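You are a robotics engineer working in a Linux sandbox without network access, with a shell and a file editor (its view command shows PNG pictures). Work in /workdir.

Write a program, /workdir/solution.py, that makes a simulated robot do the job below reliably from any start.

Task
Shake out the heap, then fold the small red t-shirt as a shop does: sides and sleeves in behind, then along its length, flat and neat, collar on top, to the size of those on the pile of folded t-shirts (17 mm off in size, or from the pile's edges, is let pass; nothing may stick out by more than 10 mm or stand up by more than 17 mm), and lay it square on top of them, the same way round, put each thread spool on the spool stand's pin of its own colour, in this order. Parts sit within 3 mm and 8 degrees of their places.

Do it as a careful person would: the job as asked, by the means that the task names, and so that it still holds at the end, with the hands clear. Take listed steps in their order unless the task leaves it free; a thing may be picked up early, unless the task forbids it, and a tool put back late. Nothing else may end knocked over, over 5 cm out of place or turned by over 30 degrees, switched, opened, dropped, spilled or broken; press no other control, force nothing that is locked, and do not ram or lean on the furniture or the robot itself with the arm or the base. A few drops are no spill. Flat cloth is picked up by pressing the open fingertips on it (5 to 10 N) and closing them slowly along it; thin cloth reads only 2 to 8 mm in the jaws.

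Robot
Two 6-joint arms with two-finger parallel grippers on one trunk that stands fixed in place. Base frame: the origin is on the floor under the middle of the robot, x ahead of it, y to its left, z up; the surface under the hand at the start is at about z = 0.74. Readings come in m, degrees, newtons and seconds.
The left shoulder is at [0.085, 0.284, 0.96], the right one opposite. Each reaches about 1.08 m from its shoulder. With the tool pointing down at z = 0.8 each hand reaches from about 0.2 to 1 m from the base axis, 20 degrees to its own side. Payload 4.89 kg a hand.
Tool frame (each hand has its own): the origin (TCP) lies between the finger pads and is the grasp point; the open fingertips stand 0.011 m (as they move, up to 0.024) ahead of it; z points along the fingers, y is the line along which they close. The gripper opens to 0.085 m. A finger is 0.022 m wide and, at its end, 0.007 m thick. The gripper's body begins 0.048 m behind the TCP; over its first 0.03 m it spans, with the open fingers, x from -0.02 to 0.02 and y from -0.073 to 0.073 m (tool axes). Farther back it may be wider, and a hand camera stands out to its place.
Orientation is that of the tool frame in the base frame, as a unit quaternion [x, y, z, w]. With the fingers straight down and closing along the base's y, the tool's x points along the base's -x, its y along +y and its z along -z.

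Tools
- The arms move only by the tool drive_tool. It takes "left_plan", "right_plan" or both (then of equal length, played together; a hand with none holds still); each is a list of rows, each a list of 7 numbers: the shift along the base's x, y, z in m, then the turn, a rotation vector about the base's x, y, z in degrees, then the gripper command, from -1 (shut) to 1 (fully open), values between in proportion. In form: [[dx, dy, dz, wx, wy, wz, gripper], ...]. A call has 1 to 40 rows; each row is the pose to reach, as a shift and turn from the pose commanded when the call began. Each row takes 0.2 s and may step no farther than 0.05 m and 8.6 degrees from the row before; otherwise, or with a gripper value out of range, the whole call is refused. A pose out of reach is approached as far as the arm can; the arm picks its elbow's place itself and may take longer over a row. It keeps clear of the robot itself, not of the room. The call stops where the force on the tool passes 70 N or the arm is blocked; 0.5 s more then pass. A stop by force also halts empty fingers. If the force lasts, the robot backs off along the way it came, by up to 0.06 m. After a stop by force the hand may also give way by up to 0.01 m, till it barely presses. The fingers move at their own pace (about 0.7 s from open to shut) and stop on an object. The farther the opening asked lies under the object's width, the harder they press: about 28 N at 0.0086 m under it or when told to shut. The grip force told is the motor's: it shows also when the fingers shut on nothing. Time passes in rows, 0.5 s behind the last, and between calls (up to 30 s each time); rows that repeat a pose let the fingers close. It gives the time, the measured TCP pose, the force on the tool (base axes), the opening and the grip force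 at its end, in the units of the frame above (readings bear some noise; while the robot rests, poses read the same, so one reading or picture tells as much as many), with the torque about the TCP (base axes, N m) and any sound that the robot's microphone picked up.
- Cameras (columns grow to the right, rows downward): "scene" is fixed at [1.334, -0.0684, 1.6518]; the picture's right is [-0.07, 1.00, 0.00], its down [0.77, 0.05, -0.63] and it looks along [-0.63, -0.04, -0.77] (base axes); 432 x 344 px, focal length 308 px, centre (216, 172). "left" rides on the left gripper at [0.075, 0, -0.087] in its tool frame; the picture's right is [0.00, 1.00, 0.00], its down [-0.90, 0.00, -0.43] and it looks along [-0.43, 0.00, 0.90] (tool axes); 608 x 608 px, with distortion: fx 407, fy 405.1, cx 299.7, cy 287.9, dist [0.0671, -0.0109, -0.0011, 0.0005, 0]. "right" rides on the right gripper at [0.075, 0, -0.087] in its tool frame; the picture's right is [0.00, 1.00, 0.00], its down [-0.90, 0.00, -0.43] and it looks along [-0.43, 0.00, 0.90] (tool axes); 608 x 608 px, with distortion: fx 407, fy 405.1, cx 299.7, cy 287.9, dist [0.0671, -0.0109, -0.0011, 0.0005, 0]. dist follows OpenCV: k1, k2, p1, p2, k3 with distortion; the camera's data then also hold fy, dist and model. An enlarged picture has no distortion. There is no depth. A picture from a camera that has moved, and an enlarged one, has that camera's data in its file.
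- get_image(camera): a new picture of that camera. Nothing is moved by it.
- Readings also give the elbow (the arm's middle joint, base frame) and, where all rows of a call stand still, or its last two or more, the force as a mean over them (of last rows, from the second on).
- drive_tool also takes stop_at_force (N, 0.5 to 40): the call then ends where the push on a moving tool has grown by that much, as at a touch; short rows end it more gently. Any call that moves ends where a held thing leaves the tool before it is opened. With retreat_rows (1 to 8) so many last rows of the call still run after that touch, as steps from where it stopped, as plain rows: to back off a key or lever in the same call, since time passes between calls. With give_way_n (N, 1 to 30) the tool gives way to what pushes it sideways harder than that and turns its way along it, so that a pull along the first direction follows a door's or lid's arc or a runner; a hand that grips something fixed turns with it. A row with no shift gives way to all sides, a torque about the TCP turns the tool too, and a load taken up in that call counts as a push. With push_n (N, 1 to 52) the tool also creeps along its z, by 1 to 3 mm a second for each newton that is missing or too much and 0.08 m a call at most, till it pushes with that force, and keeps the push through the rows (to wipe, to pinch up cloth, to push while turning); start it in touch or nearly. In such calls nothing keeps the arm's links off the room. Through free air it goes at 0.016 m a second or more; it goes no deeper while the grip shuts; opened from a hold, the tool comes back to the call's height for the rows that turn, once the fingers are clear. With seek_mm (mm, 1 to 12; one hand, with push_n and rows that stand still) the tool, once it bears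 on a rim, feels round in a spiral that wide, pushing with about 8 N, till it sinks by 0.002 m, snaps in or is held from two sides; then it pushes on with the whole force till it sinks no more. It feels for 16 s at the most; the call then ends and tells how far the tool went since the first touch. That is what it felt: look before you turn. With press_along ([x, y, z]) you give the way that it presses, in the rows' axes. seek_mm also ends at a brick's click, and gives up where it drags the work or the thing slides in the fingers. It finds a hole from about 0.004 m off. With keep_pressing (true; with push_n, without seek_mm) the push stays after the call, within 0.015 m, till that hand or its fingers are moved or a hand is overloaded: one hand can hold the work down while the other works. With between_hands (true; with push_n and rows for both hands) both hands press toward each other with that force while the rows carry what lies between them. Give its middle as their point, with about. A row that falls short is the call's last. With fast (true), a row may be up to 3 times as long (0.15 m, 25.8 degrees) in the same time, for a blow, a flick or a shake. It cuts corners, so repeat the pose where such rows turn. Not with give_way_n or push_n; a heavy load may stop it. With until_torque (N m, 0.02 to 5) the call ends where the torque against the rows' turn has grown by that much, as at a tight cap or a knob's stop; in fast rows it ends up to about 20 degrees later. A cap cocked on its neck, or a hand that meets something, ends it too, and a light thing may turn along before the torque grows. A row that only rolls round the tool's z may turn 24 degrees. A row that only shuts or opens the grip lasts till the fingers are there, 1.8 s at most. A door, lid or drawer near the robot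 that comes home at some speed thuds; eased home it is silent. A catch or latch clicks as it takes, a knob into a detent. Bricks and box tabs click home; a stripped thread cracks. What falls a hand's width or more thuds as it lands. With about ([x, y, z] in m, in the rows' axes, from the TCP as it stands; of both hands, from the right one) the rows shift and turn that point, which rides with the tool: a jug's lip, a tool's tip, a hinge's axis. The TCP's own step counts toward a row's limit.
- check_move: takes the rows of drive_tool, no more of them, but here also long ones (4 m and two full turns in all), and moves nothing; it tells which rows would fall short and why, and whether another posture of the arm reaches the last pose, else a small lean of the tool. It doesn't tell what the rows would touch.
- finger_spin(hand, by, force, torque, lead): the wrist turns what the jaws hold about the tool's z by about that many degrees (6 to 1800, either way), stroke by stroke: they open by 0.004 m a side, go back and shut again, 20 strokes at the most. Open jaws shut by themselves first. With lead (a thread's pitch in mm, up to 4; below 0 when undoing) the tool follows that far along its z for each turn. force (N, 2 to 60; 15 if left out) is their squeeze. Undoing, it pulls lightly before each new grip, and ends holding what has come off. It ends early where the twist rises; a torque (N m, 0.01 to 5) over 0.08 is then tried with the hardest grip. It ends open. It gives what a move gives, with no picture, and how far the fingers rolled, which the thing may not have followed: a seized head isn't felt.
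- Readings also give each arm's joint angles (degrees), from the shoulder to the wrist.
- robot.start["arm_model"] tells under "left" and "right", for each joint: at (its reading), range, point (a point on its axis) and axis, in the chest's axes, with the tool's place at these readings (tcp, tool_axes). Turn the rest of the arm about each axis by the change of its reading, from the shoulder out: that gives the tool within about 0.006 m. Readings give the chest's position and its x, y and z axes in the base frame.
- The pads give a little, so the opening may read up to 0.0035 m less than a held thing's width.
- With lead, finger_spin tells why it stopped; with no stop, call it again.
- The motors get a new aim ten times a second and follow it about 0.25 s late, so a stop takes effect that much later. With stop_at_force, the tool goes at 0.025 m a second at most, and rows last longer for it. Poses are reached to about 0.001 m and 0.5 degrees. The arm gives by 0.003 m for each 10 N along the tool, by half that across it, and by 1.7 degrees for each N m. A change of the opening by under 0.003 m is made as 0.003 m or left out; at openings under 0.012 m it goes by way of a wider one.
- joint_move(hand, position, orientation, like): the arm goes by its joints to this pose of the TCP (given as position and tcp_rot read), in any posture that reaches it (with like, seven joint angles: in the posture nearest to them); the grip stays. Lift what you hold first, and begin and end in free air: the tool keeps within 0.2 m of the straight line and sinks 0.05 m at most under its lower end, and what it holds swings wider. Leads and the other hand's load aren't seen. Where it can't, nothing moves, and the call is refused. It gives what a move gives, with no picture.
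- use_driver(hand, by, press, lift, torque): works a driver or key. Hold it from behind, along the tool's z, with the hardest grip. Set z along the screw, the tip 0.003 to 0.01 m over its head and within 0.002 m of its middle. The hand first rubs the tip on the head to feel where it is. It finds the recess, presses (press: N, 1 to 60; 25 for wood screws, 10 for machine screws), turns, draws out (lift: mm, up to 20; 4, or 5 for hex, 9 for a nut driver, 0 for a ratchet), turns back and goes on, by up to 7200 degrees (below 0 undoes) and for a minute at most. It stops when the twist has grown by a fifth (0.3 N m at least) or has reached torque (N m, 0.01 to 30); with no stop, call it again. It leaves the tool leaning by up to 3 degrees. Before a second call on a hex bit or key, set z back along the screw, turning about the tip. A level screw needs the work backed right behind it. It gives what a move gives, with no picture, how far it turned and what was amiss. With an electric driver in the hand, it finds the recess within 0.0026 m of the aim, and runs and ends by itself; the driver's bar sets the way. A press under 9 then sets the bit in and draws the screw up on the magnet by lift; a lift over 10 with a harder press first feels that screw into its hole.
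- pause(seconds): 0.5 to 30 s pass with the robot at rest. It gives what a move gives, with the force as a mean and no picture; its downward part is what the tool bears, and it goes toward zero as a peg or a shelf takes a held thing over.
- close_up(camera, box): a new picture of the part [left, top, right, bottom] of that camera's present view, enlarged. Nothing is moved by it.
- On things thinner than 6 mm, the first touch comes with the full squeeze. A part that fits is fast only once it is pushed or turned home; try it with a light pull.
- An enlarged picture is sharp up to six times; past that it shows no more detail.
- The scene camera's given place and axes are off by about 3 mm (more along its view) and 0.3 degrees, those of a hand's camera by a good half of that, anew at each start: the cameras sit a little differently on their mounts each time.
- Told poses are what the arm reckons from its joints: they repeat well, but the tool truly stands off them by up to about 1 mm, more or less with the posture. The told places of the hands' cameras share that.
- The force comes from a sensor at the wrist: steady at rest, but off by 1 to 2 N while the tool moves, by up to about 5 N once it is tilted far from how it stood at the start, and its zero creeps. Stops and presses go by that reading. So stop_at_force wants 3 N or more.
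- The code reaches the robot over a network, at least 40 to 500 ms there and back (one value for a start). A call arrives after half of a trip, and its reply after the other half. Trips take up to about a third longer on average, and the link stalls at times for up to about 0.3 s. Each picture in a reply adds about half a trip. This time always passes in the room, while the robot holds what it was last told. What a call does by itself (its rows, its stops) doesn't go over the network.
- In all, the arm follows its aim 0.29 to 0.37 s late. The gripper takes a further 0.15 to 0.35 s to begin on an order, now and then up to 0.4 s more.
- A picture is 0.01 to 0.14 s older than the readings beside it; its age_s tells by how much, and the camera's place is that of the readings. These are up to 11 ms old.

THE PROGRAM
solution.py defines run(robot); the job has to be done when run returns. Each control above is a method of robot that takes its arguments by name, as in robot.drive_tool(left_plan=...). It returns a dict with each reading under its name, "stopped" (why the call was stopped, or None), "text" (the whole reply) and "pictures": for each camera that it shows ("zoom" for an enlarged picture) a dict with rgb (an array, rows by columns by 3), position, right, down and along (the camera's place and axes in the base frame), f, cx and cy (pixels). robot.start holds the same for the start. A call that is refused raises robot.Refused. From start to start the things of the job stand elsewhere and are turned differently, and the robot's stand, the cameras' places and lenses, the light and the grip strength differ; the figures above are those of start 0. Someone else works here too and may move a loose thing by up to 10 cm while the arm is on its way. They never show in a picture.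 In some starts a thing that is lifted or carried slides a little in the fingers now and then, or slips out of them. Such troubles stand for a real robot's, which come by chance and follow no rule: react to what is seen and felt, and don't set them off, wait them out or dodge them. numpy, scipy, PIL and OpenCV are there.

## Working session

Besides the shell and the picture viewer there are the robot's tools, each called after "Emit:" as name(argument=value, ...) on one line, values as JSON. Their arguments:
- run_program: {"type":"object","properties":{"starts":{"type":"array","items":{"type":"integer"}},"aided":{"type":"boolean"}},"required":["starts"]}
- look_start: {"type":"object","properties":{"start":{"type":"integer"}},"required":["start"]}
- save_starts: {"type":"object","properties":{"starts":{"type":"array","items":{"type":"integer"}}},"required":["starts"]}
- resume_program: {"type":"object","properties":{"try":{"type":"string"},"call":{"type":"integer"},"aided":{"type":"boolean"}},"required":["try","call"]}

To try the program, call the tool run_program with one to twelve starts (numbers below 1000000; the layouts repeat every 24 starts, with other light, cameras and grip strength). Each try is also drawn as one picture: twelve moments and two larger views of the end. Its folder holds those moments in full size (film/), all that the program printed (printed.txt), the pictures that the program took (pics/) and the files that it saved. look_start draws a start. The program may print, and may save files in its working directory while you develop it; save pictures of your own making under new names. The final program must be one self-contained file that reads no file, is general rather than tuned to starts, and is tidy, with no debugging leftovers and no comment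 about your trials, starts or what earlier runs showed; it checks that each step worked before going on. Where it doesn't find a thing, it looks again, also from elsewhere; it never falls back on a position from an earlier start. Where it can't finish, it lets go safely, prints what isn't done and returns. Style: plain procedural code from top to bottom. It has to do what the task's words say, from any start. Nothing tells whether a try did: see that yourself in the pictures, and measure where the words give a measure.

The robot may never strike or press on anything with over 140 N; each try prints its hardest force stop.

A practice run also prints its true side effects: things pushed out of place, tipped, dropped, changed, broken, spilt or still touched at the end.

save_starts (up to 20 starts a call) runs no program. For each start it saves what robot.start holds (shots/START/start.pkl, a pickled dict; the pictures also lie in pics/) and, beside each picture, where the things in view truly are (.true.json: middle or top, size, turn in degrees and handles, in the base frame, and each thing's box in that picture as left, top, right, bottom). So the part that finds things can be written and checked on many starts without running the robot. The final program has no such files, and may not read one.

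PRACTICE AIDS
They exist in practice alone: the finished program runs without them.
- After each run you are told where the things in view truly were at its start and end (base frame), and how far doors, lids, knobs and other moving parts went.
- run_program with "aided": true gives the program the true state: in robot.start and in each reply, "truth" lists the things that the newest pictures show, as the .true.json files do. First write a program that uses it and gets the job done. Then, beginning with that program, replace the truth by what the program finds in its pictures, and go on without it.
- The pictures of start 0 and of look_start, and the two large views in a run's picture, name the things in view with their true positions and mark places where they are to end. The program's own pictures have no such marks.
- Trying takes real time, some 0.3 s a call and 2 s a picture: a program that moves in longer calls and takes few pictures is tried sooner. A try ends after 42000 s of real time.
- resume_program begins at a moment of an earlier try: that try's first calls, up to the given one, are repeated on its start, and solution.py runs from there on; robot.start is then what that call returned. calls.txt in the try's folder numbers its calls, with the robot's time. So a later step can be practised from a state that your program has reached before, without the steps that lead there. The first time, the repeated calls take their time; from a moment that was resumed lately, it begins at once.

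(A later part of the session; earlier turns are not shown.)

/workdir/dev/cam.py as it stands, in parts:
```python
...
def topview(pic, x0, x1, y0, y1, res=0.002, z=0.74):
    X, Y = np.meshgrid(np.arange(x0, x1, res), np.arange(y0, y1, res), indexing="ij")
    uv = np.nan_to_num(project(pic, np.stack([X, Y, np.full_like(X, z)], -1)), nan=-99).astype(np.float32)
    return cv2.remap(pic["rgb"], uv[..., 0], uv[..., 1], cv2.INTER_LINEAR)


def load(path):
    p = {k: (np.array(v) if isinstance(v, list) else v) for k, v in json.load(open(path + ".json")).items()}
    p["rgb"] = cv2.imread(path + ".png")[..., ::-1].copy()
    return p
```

```bash
cd /workdir; grep -v "^#" runs/025_start72/log.txt | tail -22 | cut -c1-260; echo; tail -32 runs/025_start75/log.txt | cut -c1-300; ls runs/025_start72 runs/025_start75
```

```text
   TRUTH own [[0.923, 0.044, 0.749], [0.907, -0.272, 0.749], [0.572, -0.337, 0.745], [0.61, 0.116, 0.753]] neck [0.494, -0.099, 0.742] open 0.99 top 0.761 corners [[0.578, -0.348, 0.744], [0.907, -0.272, 0.749], [0.923, 0.044, 0.749], [0.559, 0.093, 0.745]]
flat? [ 0.148  0.439  0.323 -2.076 -4.192  0.234  0.25 ]
STEPS ['heaped', 'dragged', 'hung', 'laid', 'freed', 'freed']
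shape left [ 0.4393  0.3228 -2.0755 -4.1921  0.1478] collar [-0.039  0.014] cuff {'left': [0.122, 0.234], 'right': [0.109, -0.25]}
tilt 38 [ 3. 33.] [25. 37.] [[7.0, 3.0], [20.0, 12.0], [35.0, 18.0]]
held {'right': (0.0037, 4.7)}
held {'left': (0.0024, 2.1)}
   TRUTH own [[0.91, -0.1, 0.766], [0.911, -0.265, 0.75], [0.572, -0.334, 0.746], [0.597, -0.131, 0.754]] neck [0.494, -0.097, 0.742] open 0.75 top 0.772 corners [[0.578, -0.345, 0.744], [0.911, -0.265, 0.75], [0.921, -0.032, 0.752], [0.506, -0.01, 0.748]]
strip? [0.4419 0.2428 0.2412 0.1105]
shift 0.1275 0.11249999999999999
held {'left': (0.0031, 3.9), 'right': (0.0048, 3.3)}
   TRUTH own [[0.911, 0.041, 0.766], [0.923, -0.129, 0.75], [0.591, -0.218, 0.746], [0.606, -0.007, 0.754]] neck [0.5, 0.016, 0.742] open 0.76 top 0.772 corners [[0.506, 0.106, 0.745], [0.597, -0.229, 0.745], [0.923, -0.129, 0.75], [0.919, 0.11, 0.746]]
strip? [0.4416 0.2485 0.2412 0.1119]
shape right [ 0.4416  0.2485  1.0806 -1.6256  0.1119] collar [-0.035  0.091] cuff {'left': [0.027, 0.126], 'right': [0.11, -0.214]}
tilt 38 [  0. -33.] [ 20. -38.] [[1.0, -4.0], [15.0, -14.0], [29.0, -22.0]]
held {'left': (0.0027, 3.3)}
held {'right': (0.0037, 2.7)}
   TRUTH own [[0.917, 0.06, 0.758], [0.922, 0.048, 0.766], [0.595, 0.061, 0.77], [0.612, -0.018, 0.754]] neck [0.506, -0.001, 0.742] open 0.44 top 0.777 corners [[0.506, 0.09, 0.745], [0.515, -0.079, 0.75], [0.929, -0.007, 0.753], [0.921, 0.113, 0.748]]
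strip? [0.4482 0.1362 0.1596 0.0656]
SPOILED a side of the shirt is folded badly
   TRUTH own [[0.917, 0.06, 0.758], [0.922, 0.048, 0.766], [0.595, 0.061, 0.77], [0.612, -0.018, 0.754]] neck [0.506, -0.001, 0.742] open 0.44 top 0.777 corners [[0.506, 0.09, 0.745], [0.515, -0.079, 0.75], [0.929, -0.007, 0.753], [0.921, 0.113, 0.748]]
   TRUTH own [[0.917, 0.06, 0.758], [0.922, 0.048, 0.766], [0.595, 0.061, 0.77], [0.612, -0.018, 0.754]] neck [0.506, -0.001, 0.742] open 0.44 top 0.777 corners [[0.506, 0.09, 0.745], [0.515, -0.079, 0.75], [0.929, -0.007, 0.753], [0.921, 0.113, 0.748]]

#59 get_image t=None real=1 {'camera': 'right'}
   TRUTH own [[1.003, 0.089, 0.746], [0.968, -0.225, 0.747], [0.634, -0.268, 0.748], [0.71, 0.201, 0.751]] neck [0.583, -0.021, 0.742] open 0.96 top 0.765 corners [[0.634, -0.268, 0.748], [0.968, -0.225, 0.747], [1.003, 0.089, 0.746], [0.711, 0.203, 0.743]]
flat? [ 0.144  0.436  0.318 -7.922 -5.895  0.24   0.253]
STEPS ['heaped', 'dragged', 'hung', 'hung', 'laid', 'freed']
shape left [ 0.4355  0.3181 -7.9223 -5.8949  0.1436] collar [0.011 0.048] cuff {'left': [0.114, 0.24], 'right': [0.112, -0.253]}
tilt 32 [16. 31.] [36. 33.] [[19.0, 0.0], [30.0, 8.0], [44.0, 12.0]]
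#60 drive_tool t=146.1 real=4 rows=12 l[0.9192, 0.2524, 0.9995] w=0.0852 F=[0.6, 0.1, 0.2] r[0.7165, 0.1952, 0.8446] w=0.0283 F=[-0.3, 0.3, -0.6] left hand out of reach, approached as far as the arm can: row 12 (row 12: joint 3 at its end (1 is at the shoulder); short by 0.006 m and 0.0 degrees)
#61 drive_tool t=147.0 real=1 rows=1 r[0.7168, 0.195, 0.8449] w=0.0283 F=[-0.3, 0.4, -0.5] 
#62 drive_tool t=148.7 real=24 rows=5 r[0.7181, 0.1951, 0.768] w=0.0404 F=[0.8, 0.4, 4.5] 
#63 drive_tool t=159.4 real=238 rows=2 r[0.7179, 0.195, 0.7681] w=0.0404 F=[0.9, 0.8, 3.8] 
held {'right': (0.0404, 3.8)}
#64 drive_tool t=161.7 real=51 rows=4 r[0.7187, 0.1907, 0.766] w=0.0276 F=[-0.5, 0.9, 4.1] 
#65 drive_tool t=168.2 real=187 rows=2 r[0.7193, 0.1901, 0.767] w=0.0053 F=[-0.4, 0.3, 2.7] 
held {'right': (0.0053, 2.7)}
#66 drive_tool t=169.9 real=62 rows=5 r[0.7032, 0.1331, 0.815] w=0.0032 F=[-2.1, 0.1, -0.8] 
#67 drive_tool t=171.9 real=83 rows=6 l[0.9741, 0.082, 0.8271] w=0.0281 F=[0.4, -0.1, -0.1] 
#68 drive_tool t=173.4 real=70 rows=4 l[0.974, 0.0821, 0.768] w=0.0281 F=[1.2, 0.0, 1.8] 
#69 drive_tool t=179.9 real=283 rows=2 l[0.9738, 0.0818, 0.7684] w=0.0032 F=[0.6, -0.6, 1.9] 
held {'left': (0.0032, 1.9)}
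#70 drive_tool t=181.7 real=79 rows=9 l[0.9622, 0.0189, 0.8294] w=0.0019 F=[1.2, 1.0, -0.3] r[0.6871, 0.0316, 0.8869] w=0.0032 F=[-1.0, -0.4, -1.3] left hand out of reach, approached as far as the arm can: row 5 (row 5: the arm would meet the other arm; short by 0.014 m and 2.0 degrees)
#71 drive_tool t=184.5 real=51 rows=4 l[0.9567, -0.0074, 0.8951] w=0.0161 F=[1.1, -0.3, -0.1] r[0.686, 0.0064, 0.9549] w=0.0161 F=[-1.2, 0.1, -1.1] 
#72 drive_tool t=186.4 real=2 rows=5 l[0.9886, 0.1931, 0.9464] w=0.0000 F=[1.5, 0.1, -0.3] r[0.6913, 0.0145, 0.9438] w=0.0000 F=[-0.2, 0.2, -0.8] 
#73 drive_tool t=190.0 real=4 rows=14 l[0.4489, 0.3982, 1.0504] w=0.0848 F=[0.0, -0.3, 0.6] r[0.7174, -0.1383, 1.2085] w=0.0852 F=[-1.3, 0.6, 0.3] 
#74 get_image t=None real=1 {'camera': 'right'}
   TRUTH own [[1.004, 0.003, 0.765], [0.969, -0.222, 0.747], [0.634, -0.268, 0.748], [0.747, 0.03, 0.776]] neck [0.583, -0.02, 0.742] open 0.79 top 0.781 corners [[0.634, -0.268, 0.748], [0.969, -0.222, 0.747], [1.013, 0.043, 0.745], [0.626, 0.079, 0.757]]
strip? [0.4432 0.2729 0.2395 0.1208]
SPOILED a side of the shirt is folded badly
#75 drive_tool t=192.8 real=2 rows=9 l[0.4495, 0.3982, 1.0505] w=0.0848 F=[0.1, -0.5, -0.6] r[0.4496, -0.3918, 1.099] w=0.0852 F=[-0.1, -0.4, -1.0] 
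#76 drive_tool t=196.4 real=3 rows=10 l[0.4493, 0.3983, 1.0506] w=0.0848 F=[1.1, -0.6, 0.0] r[0.7232, -0.1082, 1.2106] w=0.0852 F=[-1.2, 0.5, -0.9] 
#77 get_image t=None real=1 {'camera': 'right'}
   TRUTH own [[1.004, 0.003, 0.765], [0.969, -0.222, 0.747], [0.634, -0.268, 0.748], [0.747, 0.03, 0.776]] neck [0.583, -0.02, 0.742] open 0.79 top 0.781 corners [[0.634, -0.268, 0.748], [0.969, -0.222, 0.747], [1.013, 0.043, 0.745], [0.626, 0.079, 0.757]]
#78 drive_tool t=199.4 real=3 rows=10 l[0.4494, 0.3982, 1.0506] w=0.0848 F=[0.2, -0.4, 0.4] r[0.4489, -0.3928, 1.0994] w=0.0852 F=[-1.4, 0.3, -0.8] 
runs/025_start72:
calls.txt
film
film.png
k_7spots-1.png
k_7spots1.png
k_8one.png
k_s01dragged.png
k_s02shake.png
k_s03hung.png
k_s04hem.png
k_s05laid.png
k_s06freed.png
k_s07freed.png
log.txt
pics
printed.txt
solution.py

runs/025_start75:
calls.txt
film
film.png
k_7spots1.png
k_s01dragged.png
k_s02shake.png
k_s03hung.png
k_s04shake.png
k_s05hung.png
k_s06hem.png
k_s07laid.png
k_s08freed.png
log.txt
pics
printed.txt
solution.py
```

```bash
cd /workdir; python3 dev/grid.py 025 's*end' 4 380; cat dev/harness.py dev/quick.py dev/full.sh
```

```text
# ======================= development harness
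import time as _time
V = {}
_B = {(705,290,994):0,(605,190,898):1,(505,390,798):2,(755,340,1033):3,(605,240,877):4,(505,390,797):5,(655,240,943):6,(505,290,772):7,(705,290,1026):8,(555,140,846):9,(605,340,926):10,(705,340,1000):11,(655,240,983):12,(655,390,929):13,(605,290,919):14,(705,290,1020):15,(705,290,1001):16,(505,390,778):17,(655,240,974):18,(655,240,946):19,(455,40,741):20,(655,340,980):21,(655,340,971):22,(505,390,815):23}


_COR = {0: [-0.345, 0.155], 1: [-0.405, 0.055], 2: [-0.245, 0.305], 3: [-0.275, 0.195], 4: [-0.375, 0.115], 5: [-0.215, 0.245], 6: [-0.345, 0.115], 7: [-0.315, 0.145], 8: [-0.285, 0.145], 9: [-0.455, -0.005], 10: [-0.245, 0.195], 11: [-0.305, 0.205], 12: [-0.385, 0.105], 13: [-0.165, 0.305], 14: [-0.345, 0.155], 15: [-0.325, 0.155], 16: [-0.295, 0.155], 17: [-0.245, 0.255], 18: [-0.365, 0.155], 19: [-0.365, 0.115], 20: [-0.555, -0.085], 21: [-0.285, 0.205], 22: [-0.285, 0.255], 23: [-0.205, 0.245]}


def log(*words):
    with open("log.txt", "a") as f:
        print(*words, file=f)


class Spy:
    def __init__(s, r):
        s.r, s.start, s.Refused, s.n, s.truth = r, r.start, r.Refused, 0, r.start.get("truth")

    def __getattr__(s, name):
        def call(**kw):
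            t0 = _time.time()
            out = getattr(s.r, name)(**kw)
            s.n += 1
            msg = "#%d %s t=%s real=%.0f" % (s.n, name, out.get("time_s"), _time.time() - t0)
            if name == "drive_tool":
                msg += " rows=%d" % len(kw.get("left_plan") or kw.get("right_plan"))
                for h in HANDS:
                    if h + "_plan" in kw:
                        msg += " %s%s w=%.4f F=%s" % (h[0], out[h + "_position"], out[h + "_width"], out[h + "_contact_force"])
                extra = [l for l in out["text"].split("\n") if not l.startswith(("left_", "right_", "chest", "time_s", "left joints", "right joints"))]
                msg += " " + " ".join(extra)[:300]
            else:
                msg += " " + str(kw)[:80]
                if name not in ("get_image", "close_up"):
                    msg += " -> " + " ".join(l for l in out["text"].split("\n") if not l.startswith(("left_", "right_", "chest", "time_s")))[:600] + " keys " + str(list(out) if name == "check_move" else "")
            if name == "get_image" and out.get("truth"):
                s.truth = out["truth"]
                for x in out["truth"]:
                    if "red t-" in x["name"]:
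                        msg += "\n   TRUTH own %s neck %s open %s top %s corners %s" % (x["own_corners"], x["neck"], x["lies_open"], x["top_z"], x["corners"])
            log(msg)
            return out
        return call


def layout(r):
    t = r.start.get("truth")
    if not t:
        return None
    try:
        b = [x for x in t if "board" in x["name"]][0]["centre"]
        c = [x for x in t if "red t-" in x["name"]][0]["centre"]
    except IndexError:
        return None
    return _B.get((round(b[0] * 1000), round(b[1] * 1000), round(c[0] * 1000)))


def true_shirt():
    return [x for x in robot.truth if "red t-" in x["name"]][0]


def peek(tag, centre, half=0.3):
    pic = robot.start["pictures"]["scene"]
    c = np.array(centre, float)
    uv = project(pic, c)
    r = half * pic["f"] / ((c - pic["position"]) @ pic["along"])
    box = [max(0, uv[0] - r), max(0, uv[1] - 0.8 * r), min(432, uv[0] + r), min(344, uv[1] + 0.8 * r)]
    try:
        z = robot.close_up(camera="scene", box=[int(b) for b in box])["pictures"]["zoom"]
        cv2.imwrite("k_%s.png" % tag, z["rgb"][..., ::-1])
    except robot.Refused as e:
        log("peek refused", e)


def count(tag):
    V["n"] = V.get("n", 0) + 1
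    return "s%02d%s" % (V["n"], tag)


def keep(tag, view, marks=()):
    im = view["rgb"].copy()
    im[~view["seen"]] //= 2
    for m in marks:
        q = (np.asarray(m[:2]) - view["origin"]) / view["res"]
        cv2.circle(im, (int(q[1]), int(q[0])), 4, (0, 0, 255), 1)
    cv2.imwrite("k_%s.png" % tag, im[..., ::-1])


def setup(r):
    global robot
    robot = Spy(r)
    note(r.start)
    for hand in HANDS:
        aim[hand] = measured(hand)
        if aim[hand][6] < 0.013:
            aim[hand][6] = 0.0
        base[hand] = np.array(r.start["chest position"]) + np.array([0.06, 0.42 * SIDE[hand], 0])


def report(room, shirt, stack):
    pile = room["stack"]
    d = stack["centre"] - pile["centre"]
    log("RESULT off", np.round([d @ pile["u"] * 1000, d @ pile["v"] * 1000, wrap(bearing(stack["u"]) - bearing(pile["u"]))], 1), "size", np.round([stack["length"] * 1000, stack["width"] * 1000]),
        "over", [round(((stack["edge"] @ w).max() - r) * 1000) for w, r in edges_of(pile)], "creases", round(stack["creases"] * 1e6), "print", round(stack["print"], 4))
    if robot.truth:
        t = true_shirt()
        f = lambda p: (int(round((np.array(p[:2]) - pile["centre"]) @ pile["u"] * 1000)), int(round((np.array(p[:2]) - pile["centre"]) @ pile["v"] * 1000)))
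        log("TRUE top", round((t["top_z"] - PILE) * 1000), "neck", f(t["neck"]), "corners", sorted(f(c) for c in t["corners"]), "hem", [f(c) for c in t["own_corners"][:2]])
    v = top_view(shirt["pic"], pile["centre"], 0.17, PILE + 0.014, 0.0008)
    R = pile["centre"] + np.array([[a * pile["length"] / 2, b * pile["width"] / 2] for a, b in ((1, 1), (1, -1), (-1, -1), (-1, 1))]) @ np.array([pile["u"], pile["v"]])
    v["rgb"] = v["rgb"].copy()
    cv2.polylines(v["rgb"], [((R - v["origin"]) / v["res"])[:, ::-1].astype(np.int32)], True, (0, 0, 255))
    keep(count("stack"), v)
    keep("Zlast", v)

V.update(steps=9, attempts=1)
put_spools = lambda room: None
cd /workdir; (cat dev/p0.py dev/p1.py dev/p2.py dev/p3.py dev/p4.py dev/p5.py dev/harness.py; echo "_PILE = $(cat dev/piles.json)"; [ -n "$1" ] && cat dev/$1.py) > solution.py; python3 -m pyflakes solution.py 2>/dev/null || python3 -c "import ast;ast.parse(open('solution.py').read())"
```

```bash
cd /workdir; ls runs/025_start72/pics | tail -8; cat dev/grid.py; cat dev/cam.py
```

```text
095_right.json
095_right.png
111_right.json
111_right.png
114_right.json
114_right.png
117_right.json
117_right.png
import sys,glob,cv2,numpy as np,re
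# grid.py run tag cols size [crop]
run,tags,cols,size=sys.argv[1],sys.argv[2].split(','),int(sys.argv[3]),int(sys.argv[4])
crop=float(sys.argv[5]) if len(sys.argv)>5 else 1
only=sys.argv[6].split(',') if len(sys.argv)>6 else None
ims=[]
for d in sorted([x for r in run.split(',') for x in glob.glob(f'runs/{r}_*')],key=lambda d:(int(re.findall(r'\d+',d)[-1]),d)):
    s=re.findall(r'\d+',d)[-1]
    if only and s not in only: continue
    for t in tags:
        fs=sorted(glob.glob(f'{d}/k_{t}.png')) or [None]
        for f in fs:
            c=np.zeros((size,size,3),np.uint8); hh=1
            if f:
                im=cv2.imread(f); h,w=im.shape[:2]
                if h==w and crop<1: m=int(h*(1-crop)/2); im=im[m:h-m,m:w-m]; h,w=im.shape[:2]
                k=size/max(h,w); im=cv2.resize(im,(int(w*k),int(h*k)),interpolation=cv2.INTER_AREA); c[:im.shape[0],:im.shape[1]]=im; hh=im.shape[0]
            cv2.putText(c,s+' '+(f.split('k_')[-1][:-4] if f else t),(3,15),0,0.5,(0,255,255),1); ims.append((c,hh))
while len(ims)%cols: ims.append((np.zeros((size,size,3),np.uint8),1))
cv2.imwrite('view/m.png',np.vstack([np.hstack([x[0][:max(y[1] for y in ims[i:i+cols])] for x in ims[i:i+cols]]) for i in range(0,len(ims),cols)]))
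import numpy as np, cv2, json


def project(pic, pts):
    d = np.asarray(pts, float) - pic["position"]
    z = d @ pic["along"]
    z = np.where(z > 1e-3, z, np.nan)
    x, y = d @ pic["right"] / z, d @ pic["down"] / z
    if pic.get("dist") is not None:
        k1, k2, p1, p2, k3 = pic["dist"]
        r2 = np.minimum(x * x + y * y, 2.5)
        k = 1 + r2 * (k1 + r2 * (k2 + r2 * k3))
        x, y = x * k + 2 * p1 * x * y + p2 * (r2 + 2 * x * x), y * k + p1 * (r2 + 2 * y * y) + 2 * p2 * x * y
    return np.stack([pic["cx"] + pic["f"] * x, pic["cy"] + pic.get("fy", pic["f"]) * y], -1)


def topview(pic, x0, x1, y0, y1, res=0.002, z=0.74):
    X, Y = np.meshgrid(np.arange(x0, x1, res), np.arange(y0, y1, res), indexing="ij")
    uv = np.nan_to_num(project(pic, np.stack([X, Y, np.full_like(X, z)], -1)), nan=-99).astype(np.float32)
    return cv2.remap(pic["rgb"], uv[..., 0], uv[..., 1], cv2.INTER_LINEAR)


def load(path):
    p = {k: (np.array(v) if isinstance(v, list) else v) for k, v in json.load(open(path + ".json")).items()}
    p["rgb"] = cv2.imread(path + ".png")[..., ::-1].copy()
    return p
```

View /workdir/view/m.png

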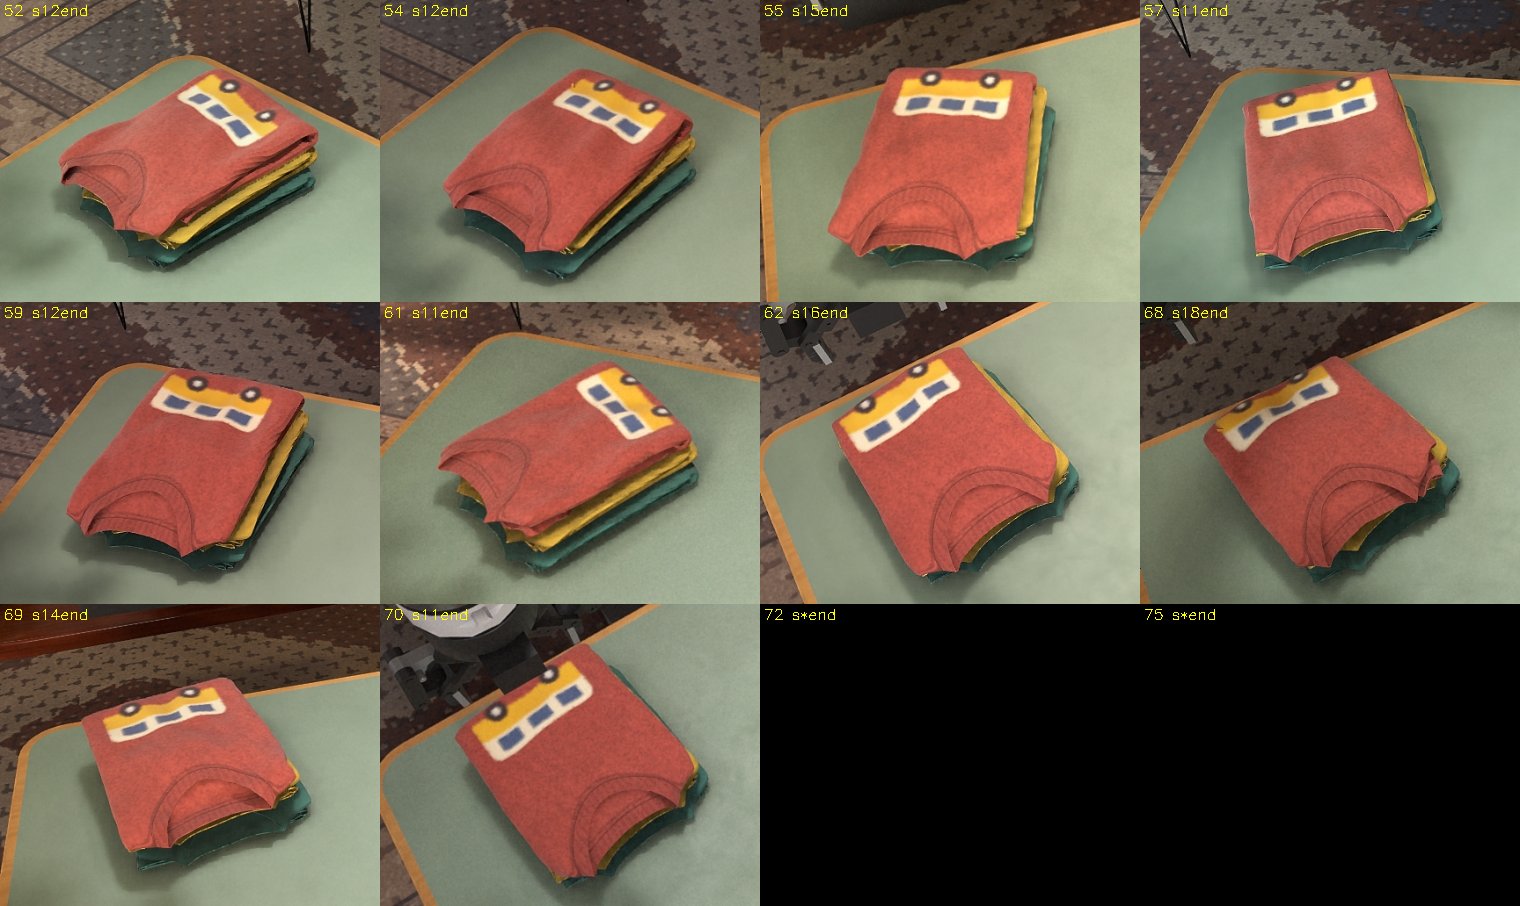

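```bash
cd /workdir; python3 dev/grid.py 025 Zlast 5 300 1 52,54,55,57,59,61,62,68,69,70; python3 - <<'E'
import sys; sys.path.insert(0,'dev')
from cam import *
import glob
a=cv2.imread('view/m.png')
ims=[]
for f,box in (('runs/025_start72/pics/111_right',(0.4,1.0,-0.28,0.32)),('runs/025_start72/pics/095_right',(0.4,1.0,-0.32,0.28)),('runs/025_start75/pics/059_right',(0.48,1.08,-0.33,0.27)),('runs/025_start75/pics/074_right',(0.48,1.08,-0.33,0.27))):
    ims.append(cv2.resize(topview(load(f),*box,res=0.001)[...,::-1],(375,375),interpolation=cv2.INTER_AREA))
cv2.imwrite('view/m2.png',np.vstack([a,np.hstack(ims)]))
E
for d in runs/025_*; do echo $d $(grep "TRUE top" $d/log.txt | tail -1); grep "strip?" $d/log.txt | tr '\n' ' '; echo; done
```

```text
runs/025_start52 TRUE top 34 neck (105, -11) corners [(-108, 83), (-106, -80), (99, 83), (104, -90)] hem [(71, 28), (67, 13)]
strip? [0.4462 0.2443 0.2409 0.11  ] strip? [0.4429 0.2489 0.2409 0.1122] strip? [0.4456 0.1594 0.1623 0.0704] 
runs/025_start54 TRUE top 32 neck (107, 3) corners [(-112, 74), (-109, -81), (105, 81), (110, -72)] hem [(46, 2), (51, -20)]
strip? [0.4456 0.241  0.245  0.1068] strip? [0.4421 0.2471 0.245  0.1118] strip? [0.446  0.1528 0.1626 0.0692] 
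runs/025_start55 TRUE top 34 neck (110, -15) corners [(-110, -83), (-100, 78), (96, -104), (107, 84)] hem [(78, 6), (79, -24)]
strip? [0.4441 0.2446 0.2455 0.1094] strip? [0.4426 0.2505 0.2455 0.1145] strip? [0.4474 0.1613 0.1638 0.0729] 
runs/025_start57 TRUE top 29 neck (109, -8) corners [(-104, -84), (-104, 77), (103, 80), (108, -88)] hem [(81, 8), (74, -16)]
strip? [0.4475 0.2442 0.2443 0.1116] strip? [0.4453 0.2494 0.2443 0.1134] strip? [0.4507 0.16   0.1629 0.0714] 
runs/025_start59 TRUE top 32 neck (115, -7) corners [(-106, -76), (-105, 80), (110, 81), (114, -88)] hem [(76, 15), (76, -7)]
strip? [0.4473 0.2461 0.243  0.1126] strip? [0.4463 0.2572 0.243  0.1156] strip? [0.4494 0.1591 0.1622 0.0706] 
runs/025_start61 TRUE top 31 neck (102, -21) corners [(-111, -81), (-96, 82), (99, -91), (101, 77)] hem [(106, 29), (94, -4)]
strip? [0.4439 0.2441 0.2433 0.1124] strip? [0.4419 0.2505 0.2433 0.1139] strip? [0.4485 0.1643 0.1617 0.0727] 
runs/025_start62 TRUE top 35 neck (105, -12) corners [(-106, -78), (-99, 77), (97, 68), (100, -93)] hem [(95, 30), (97, -7)]
strip? [0.4361 0.2432 0.2424 0.1112] strip? [0.4379 0.2458 0.2424 0.1119] strip? [0.4457 0.157  0.1621 0.0697] 
runs/025_start68 TRUE top 39 neck (96, -21) corners [(-104, -80), (-98, 78), (95, -91), (111, 64)] hem [(111, 45), (60, -8)]
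strip? [0.4341 0.2461 0.2419 0.1055] strip? [0.4376 0.2477 0.2419 0.1098] strip? [0.4369 0.1443 0.1614 0.0673] 
runs/025_start69 TRUE top 33 neck (104, -9) corners [(-113, -85), (-113, 75), (99, -94), (101, 77)] hem [(74, 13), (49, 0)]
strip? [0.4299 0.2453 0.2446 0.11  ] strip? [0.4337 0.2507 0.2446 0.1126] strip? [0.4463 0.1593 0.1623 0.0718] 
runs/025_start70 TRUE top 32 neck (100, -8) corners [(-104, 83), (-100, -87), (95, 81), (106, -78)] hem [(85, 35), (86, -4)]
strip? [0.4436 0.2405 0.2404 0.1098] strip? [0.4429 0.2476 0.2404 0.1125] strip? [0.451  0.1623 0.1611 0.0721] 
runs/025_start72
strip? [0.4419 0.2428 0.2412 0.1105] strip? [0.4416 0.2485 0.2412 0.1119] strip? [0.4482 0.1362 0.1596 0.0656] 
runs/025_start75
strip? [0.4432 0.2729 0.2395 0.1208] Traceback (most recent call last):
  File "<stdin>", line 7, in <module>
  File "/workdir/dev/cam.py", line 24, in load
    p = {k: (np.array(v) if isinstance(v, list) else v) for k, v in json.load(open(path + ".json")).items()}
                                                                              ~~~~^^^^^^^^^^^^^^^^
FileNotFoundError: [Errno 2] No such file or directory: 'runs/025_start75/pics/059_right.json'
```

View /workdir/view/m2.png

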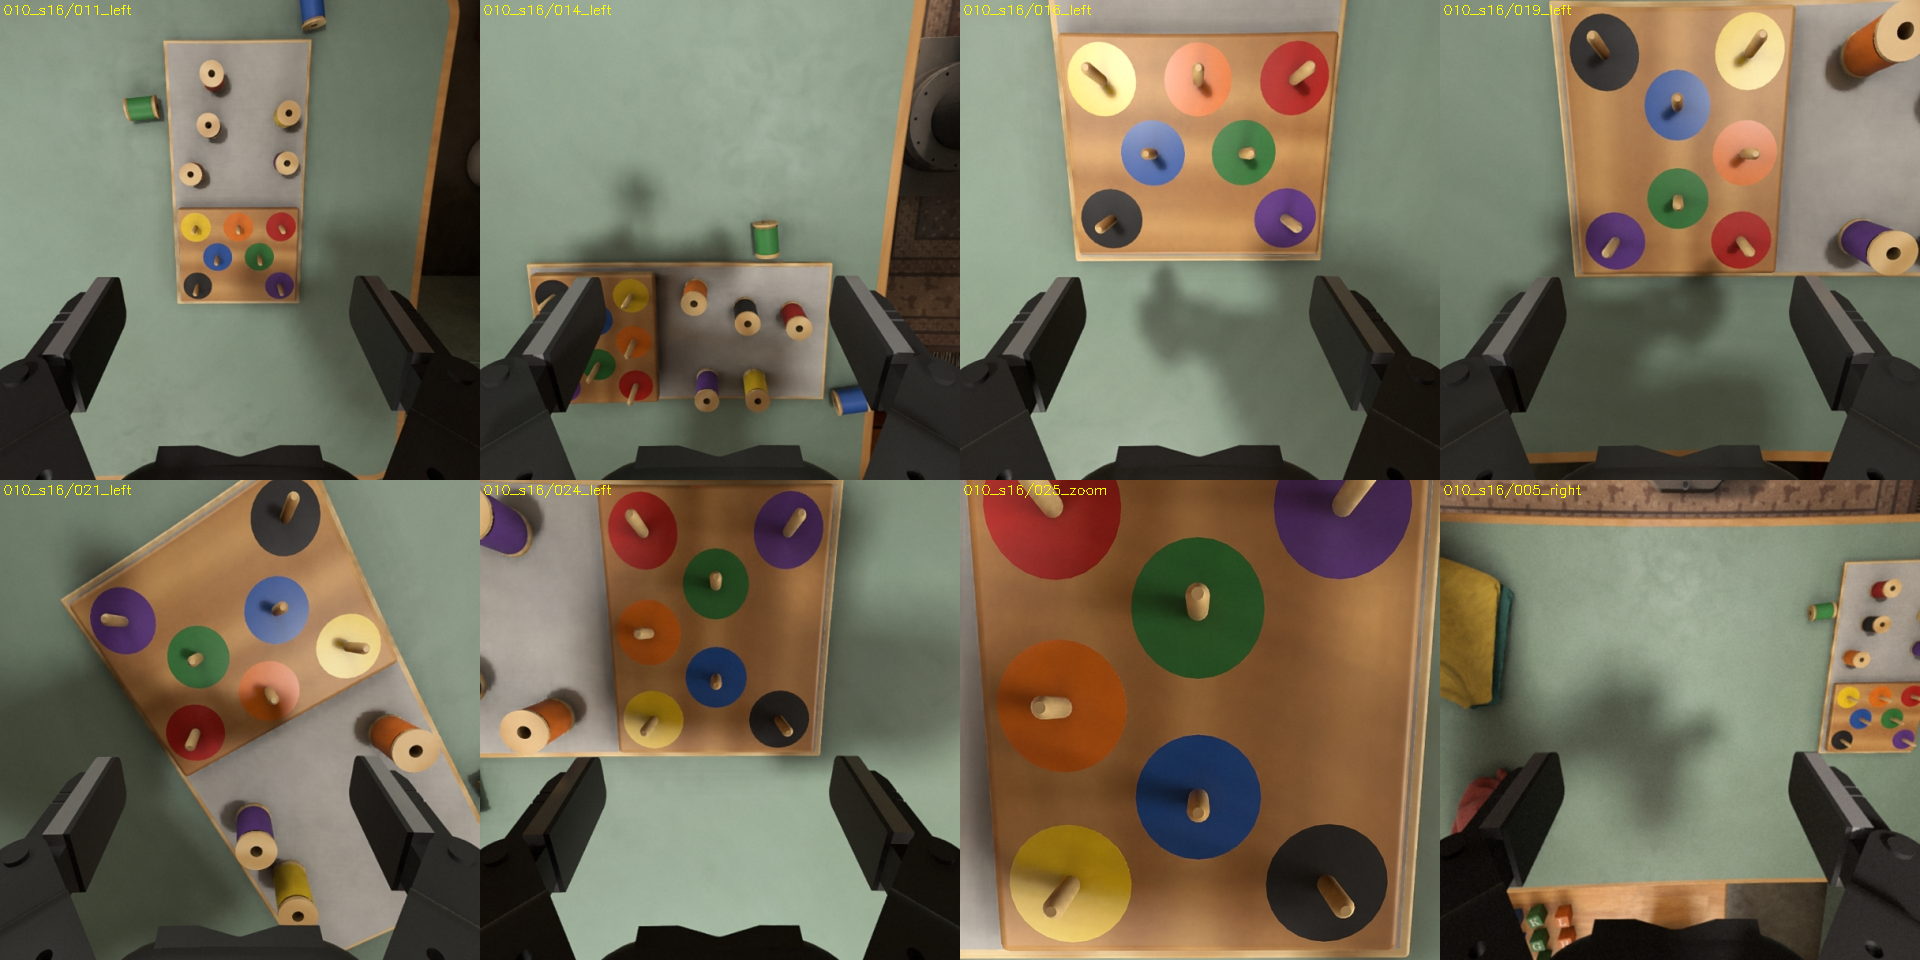

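```bash
cd /workdir; ls runs/025_start75/pics/*.png | tail -5; python3 - <<'E'
import sys; sys.path.insert(0,'dev')
from cam import *
import glob
a=cv2.imread('view/m.png')
ims=[]
f75=[f[:-4] for f in sorted(glob.glob('runs/025_start75/pics/*_right.png'))]
for f,box in (('runs/025_start72/pics/114_right',(0.4,1.0,-0.28,0.32)),('runs/025_start72/pics/095_right',(0.4,1.0,-0.32,0.28)),(f75[-3],(0.48,1.08,-0.33,0.27)),(f75[-2],(0.48,1.08,-0.33,0.27))):
    ims.append(cv2.resize(topview(load(f),*box,res=0.001)[...,::-1],(375,375),interpolation=cv2.INTER_AREA))
cv2.imwrite('view/m2.png',np.vstack([a,np.hstack(ims)]))
E
```

```text
runs/025_start75/pics/056_right.png
runs/025_start75/pics/069_right.png
runs/025_start75/pics/078_right.png
runs/025_start75/pics/098_right.png
runs/025_start75/pics/101_right.png
```

View /workdir/view/m2.png

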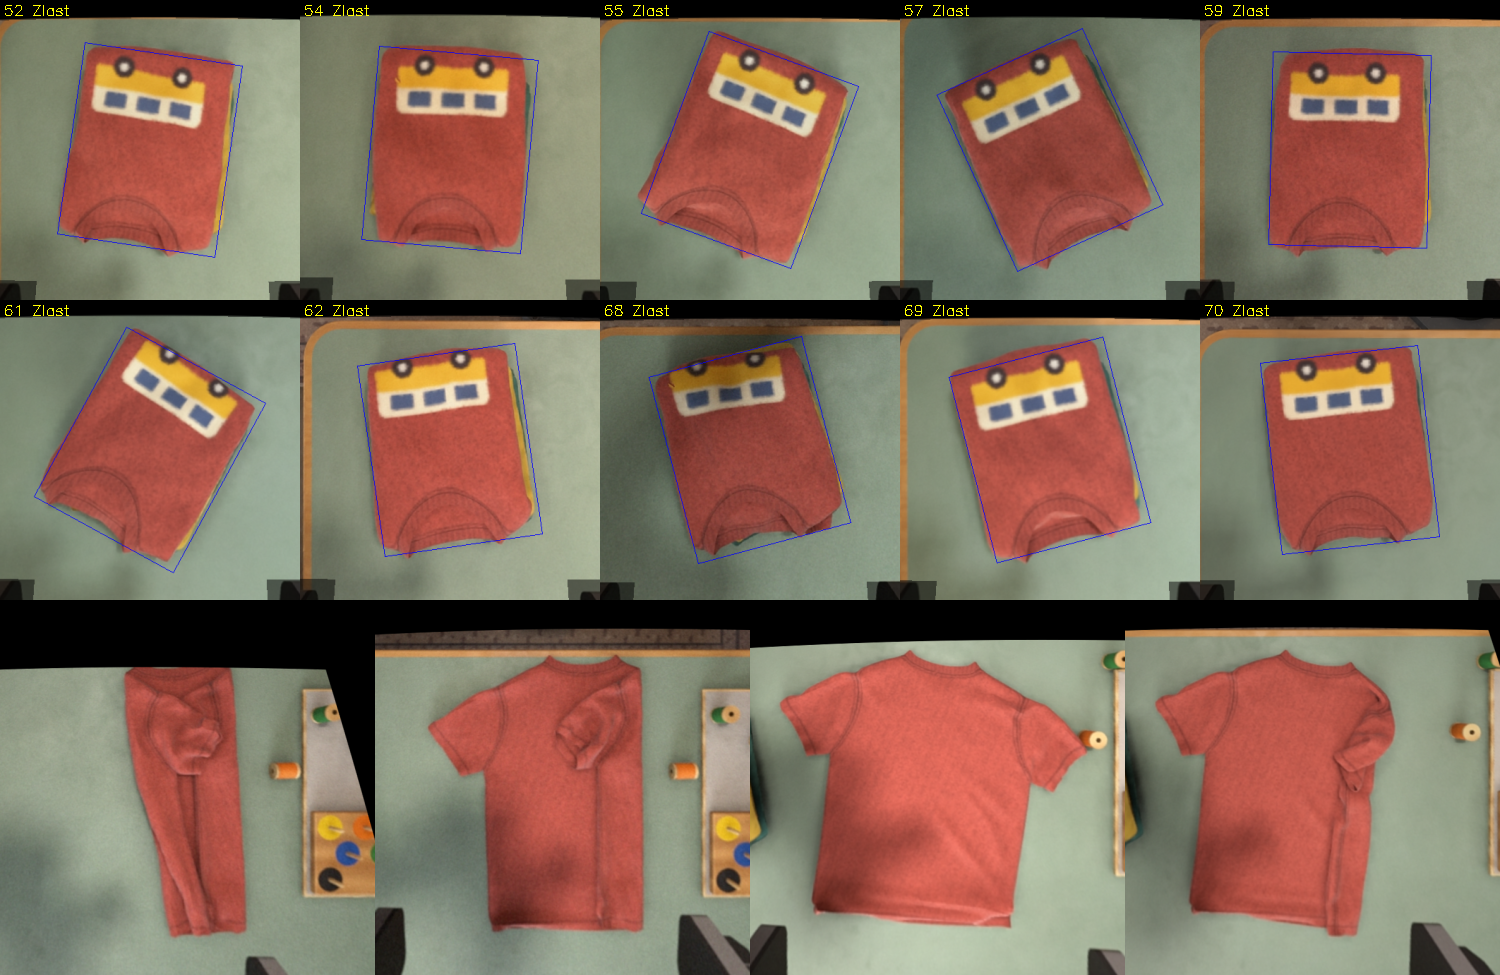

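```bash
cd /workdir; for d in runs/02[2-5]_*; do grep -h "^shape left" $d/log.txt | sed "s#^#${d#runs/} #" | cut -c1-110; done; python3 - <<'E'
import json,glob
f=sorted(glob.glob('shots/3/pics/*scene*.true.json'))[0]
for x in json.load(open(f)):
    if 'shirt' in x['name'] or 'orange' in x['name']: print({k:v for k,v in x.items() if k in('name','size','centre','top_z','corners')})
E
```

```text
023_start0 shape left [0.4419 0.3252 1.9098 2.0447 0.1497] collar [-0.023 -0.015] cuff {'left': [0.106, 0.248]
023_start1 shape left [0.4424 0.3255 2.3399 1.7226 0.1503] collar [-0.025 -0.01 ] cuff {'left': [0.103, 0.247]
023_start10 shape left [0.4411 0.3274 4.6839 2.5386 0.1497] collar [-0.017 -0.033] cuff {'left': [0.099, 0.247
023_start10 shape left [ 0.431   0.3221  0.7071 -1.4885  0.1435] collar [-0.015 -0.007] cuff {'left': [0.101, 
023_start13 shape left [ 4.310e-01  3.230e-01  1.000e-04 -6.150e-01  1.435e-01] collar [-0.019 -0.002] cuff {'
023_start2 shape left [0.4434 0.3293 5.0807 3.7781 0.151 ] collar [-0.017 -0.035] cuff {'left': [0.121, 0.242]
023_start2 shape left [ 0.4296  0.3218 -5.6018 -6.7324  0.1466] collar [-0.066  0.055] cuff {'left': [0.113, 0
023_start20 shape left [ 0.442   0.3222  0.0232 -1.3803  0.1468] collar [-0.018  0.005] cuff {'left': [0.096, 
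023_start20 shape left [ 0.4393  0.318  -1.3577 -2.0029  0.148 ] collar [-0.055  0.01 ] cuff {'left': [0.117, 
023_start3 shape left [0.4427 0.3257 1.1924 2.9563 0.1502] collar [ 0.005 -0.021] cuff {'left': [0.109, 0.245]
023_start4 shape left [ 0.4375  0.3251  3.2771 -0.6294  0.1478] collar [-0.011 -0.023] cuff {'left': [0.095, 0
023_start5 shape left [0.4356 0.3252 1.8835 1.3969 0.1468] collar [-0.012 -0.017] cuff {'left': [0.111, 0.241]
023_start7 shape left [0.4425 0.3262 4.5214 0.7628 0.1483] collar [-0.014 -0.027] cuff {'left': [0.107, 0.249]
023_start8 shape left [0.4377 0.3225 0.9124 1.6918 0.1468] collar [-0.009  0.007] cuff {'left': [0.092, 0.239]
023_start8 shape left [0.4152 0.3152 4.8651 4.715  0.1352] collar [-0.045 -0.034] cuff {'left': [0.086, 0.24],
023_start9 shape left [0.4383 0.3267 3.1574 0.8486 0.1483] collar [-0.007 -0.022] cuff {'left': [0.101, 0.249]
023_start9 shape left [ 4.443e-01  3.197e-01  9.086e-01 -1.000e-04  1.504e-01] collar [-0.032 -0.005] cuff {'l
024_start28 shape left [0.4371 0.3266 3.7247 4.1663 0.1478] collar [-0.028 -0.025] cuff {'left': [0.114, 0.238
024_start30 shape left [0.4389 0.326  4.1805 1.1515 0.1461] collar [-0.007 -0.027] cuff {'left': [0.099, 0.246
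024_start31 shape left [0.435  0.3251 2.4943 1.5489 0.1463] collar [-0.006 -0.014] cuff {'left': [0.104, 0.235
024_start35 shape left [4.427e-01 3.247e-01 7.949e-01 3.000e-04 1.494e-01] collar [-0.029 -0.003] cuff {'left'
024_start37 shape left [ 0.4412  0.3268 -4.9186 -5.4828  0.1496] collar [-0.033  0.032] cuff {'left': [0.118, 
024_start42 shape left [ 0.436   0.325  -0.     -0.      0.1489] collar [-0.025 -0.004] cuff {'left': [0.1, 0.
024_start43 shape left [0.44   0.3246 5.0698 3.0731 0.1446] collar [-0.009 -0.031] cuff {'left': [0.099, 0.246
024_start44 shape left [0.4399 0.3269 4.5527 2.0454 0.1462] collar [-0.016 -0.028] cuff {'left': [0.109, 0.226
024_start46 shape left [0.4397 0.3254 2.7638 2.6632 0.1503] collar [-0.02  -0.018] cuff {'left': [0.13, 0.231]
024_start46 shape left [ 0.4376  0.3196 -1.1861 -2.1507  0.1467] collar [-0.025  0.002] cuff {'left': [0.105, 
024_start47 shape left [0.4399 0.3278 3.0457 0.4775 0.1479] collar [-0.018 -0.022] cuff {'left': [0.098, 0.245
024_start48 shape left [ 0.4436  0.3265  0.2781 -0.5563  0.1497] collar [-0.017  0.002] cuff {'left': [0.101, 
024_start51 shape left [ 0.44    0.325   0.5161 -1.4132  0.1513] collar [-0.029  0.002] cuff {'left': [0.107, 
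025_start52 shape left [0.4373 0.3195 4.1336 3.4001 0.1462] collar [-0.015 -0.028] cuff {'left': [0.109, 0.243
025_start54 shape left [0.4369 0.3274 5.5097 4.1844 0.1469] collar [ 0.    -0.036] cuff {'left': [0.102, 0.251
025_start55 shape left [0.4411 0.3272 3.511  1.1458 0.1484] collar [-0.012 -0.021] cuff {'left': [0.111, 0.245
025_start57 shape left [0.4404 0.3257 2.433  0.916  0.1503] collar [-0.016 -0.022] cuff {'left': [0.102, 0.25]
025_start59 shape left [ 0.4446  0.3238 -1.6103 -1.8186  0.1496] collar [-0.028  0.015] cuff {'left': [0.124, 
025_start61 shape left [ 0.441   0.325   0.     -1.1087  0.1487] collar [-0.032  0.002] cuff {'left': [0.123, 
025_start62 shape left [ 0.4349  0.3228 -1.9606 -2.2725  0.149 ] collar [-0.041  0.014] cuff {'left': [0.126, 
025_start68 shape left [ 0.4264  0.3224  0.7695 -0.3145  0.1394] collar [-0.02  -0.033] cuff {'left': [0.12, 0
025_start69 shape left [ 0.4281  0.327  -1.3047 -1.1933  0.1462] collar [-0.04   0.005] cuff {'left': [0.117, 
025_start70 shape left [0.4413 0.3198 0.5068 0.5353 0.1474] collar [-0.034 -0.006] cuff {'left': [0.102, 0.241
025_start72 shape left [ 0.4393  0.3228 -2.0755 -4.1921  0.1478] collar [-0.039  0.014] cuff {'left': [0.122, 
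025_start75 shape left [ 0.4355  0.3181 -7.9223 -5.8949  0.1436] collar [0.011 0.048] cuff {'left': [0.114, 0.Traceback (most recent call last):
  File "<stdin>", line 4, in <module>
TypeError: string indices must be integers, not 'str'
```

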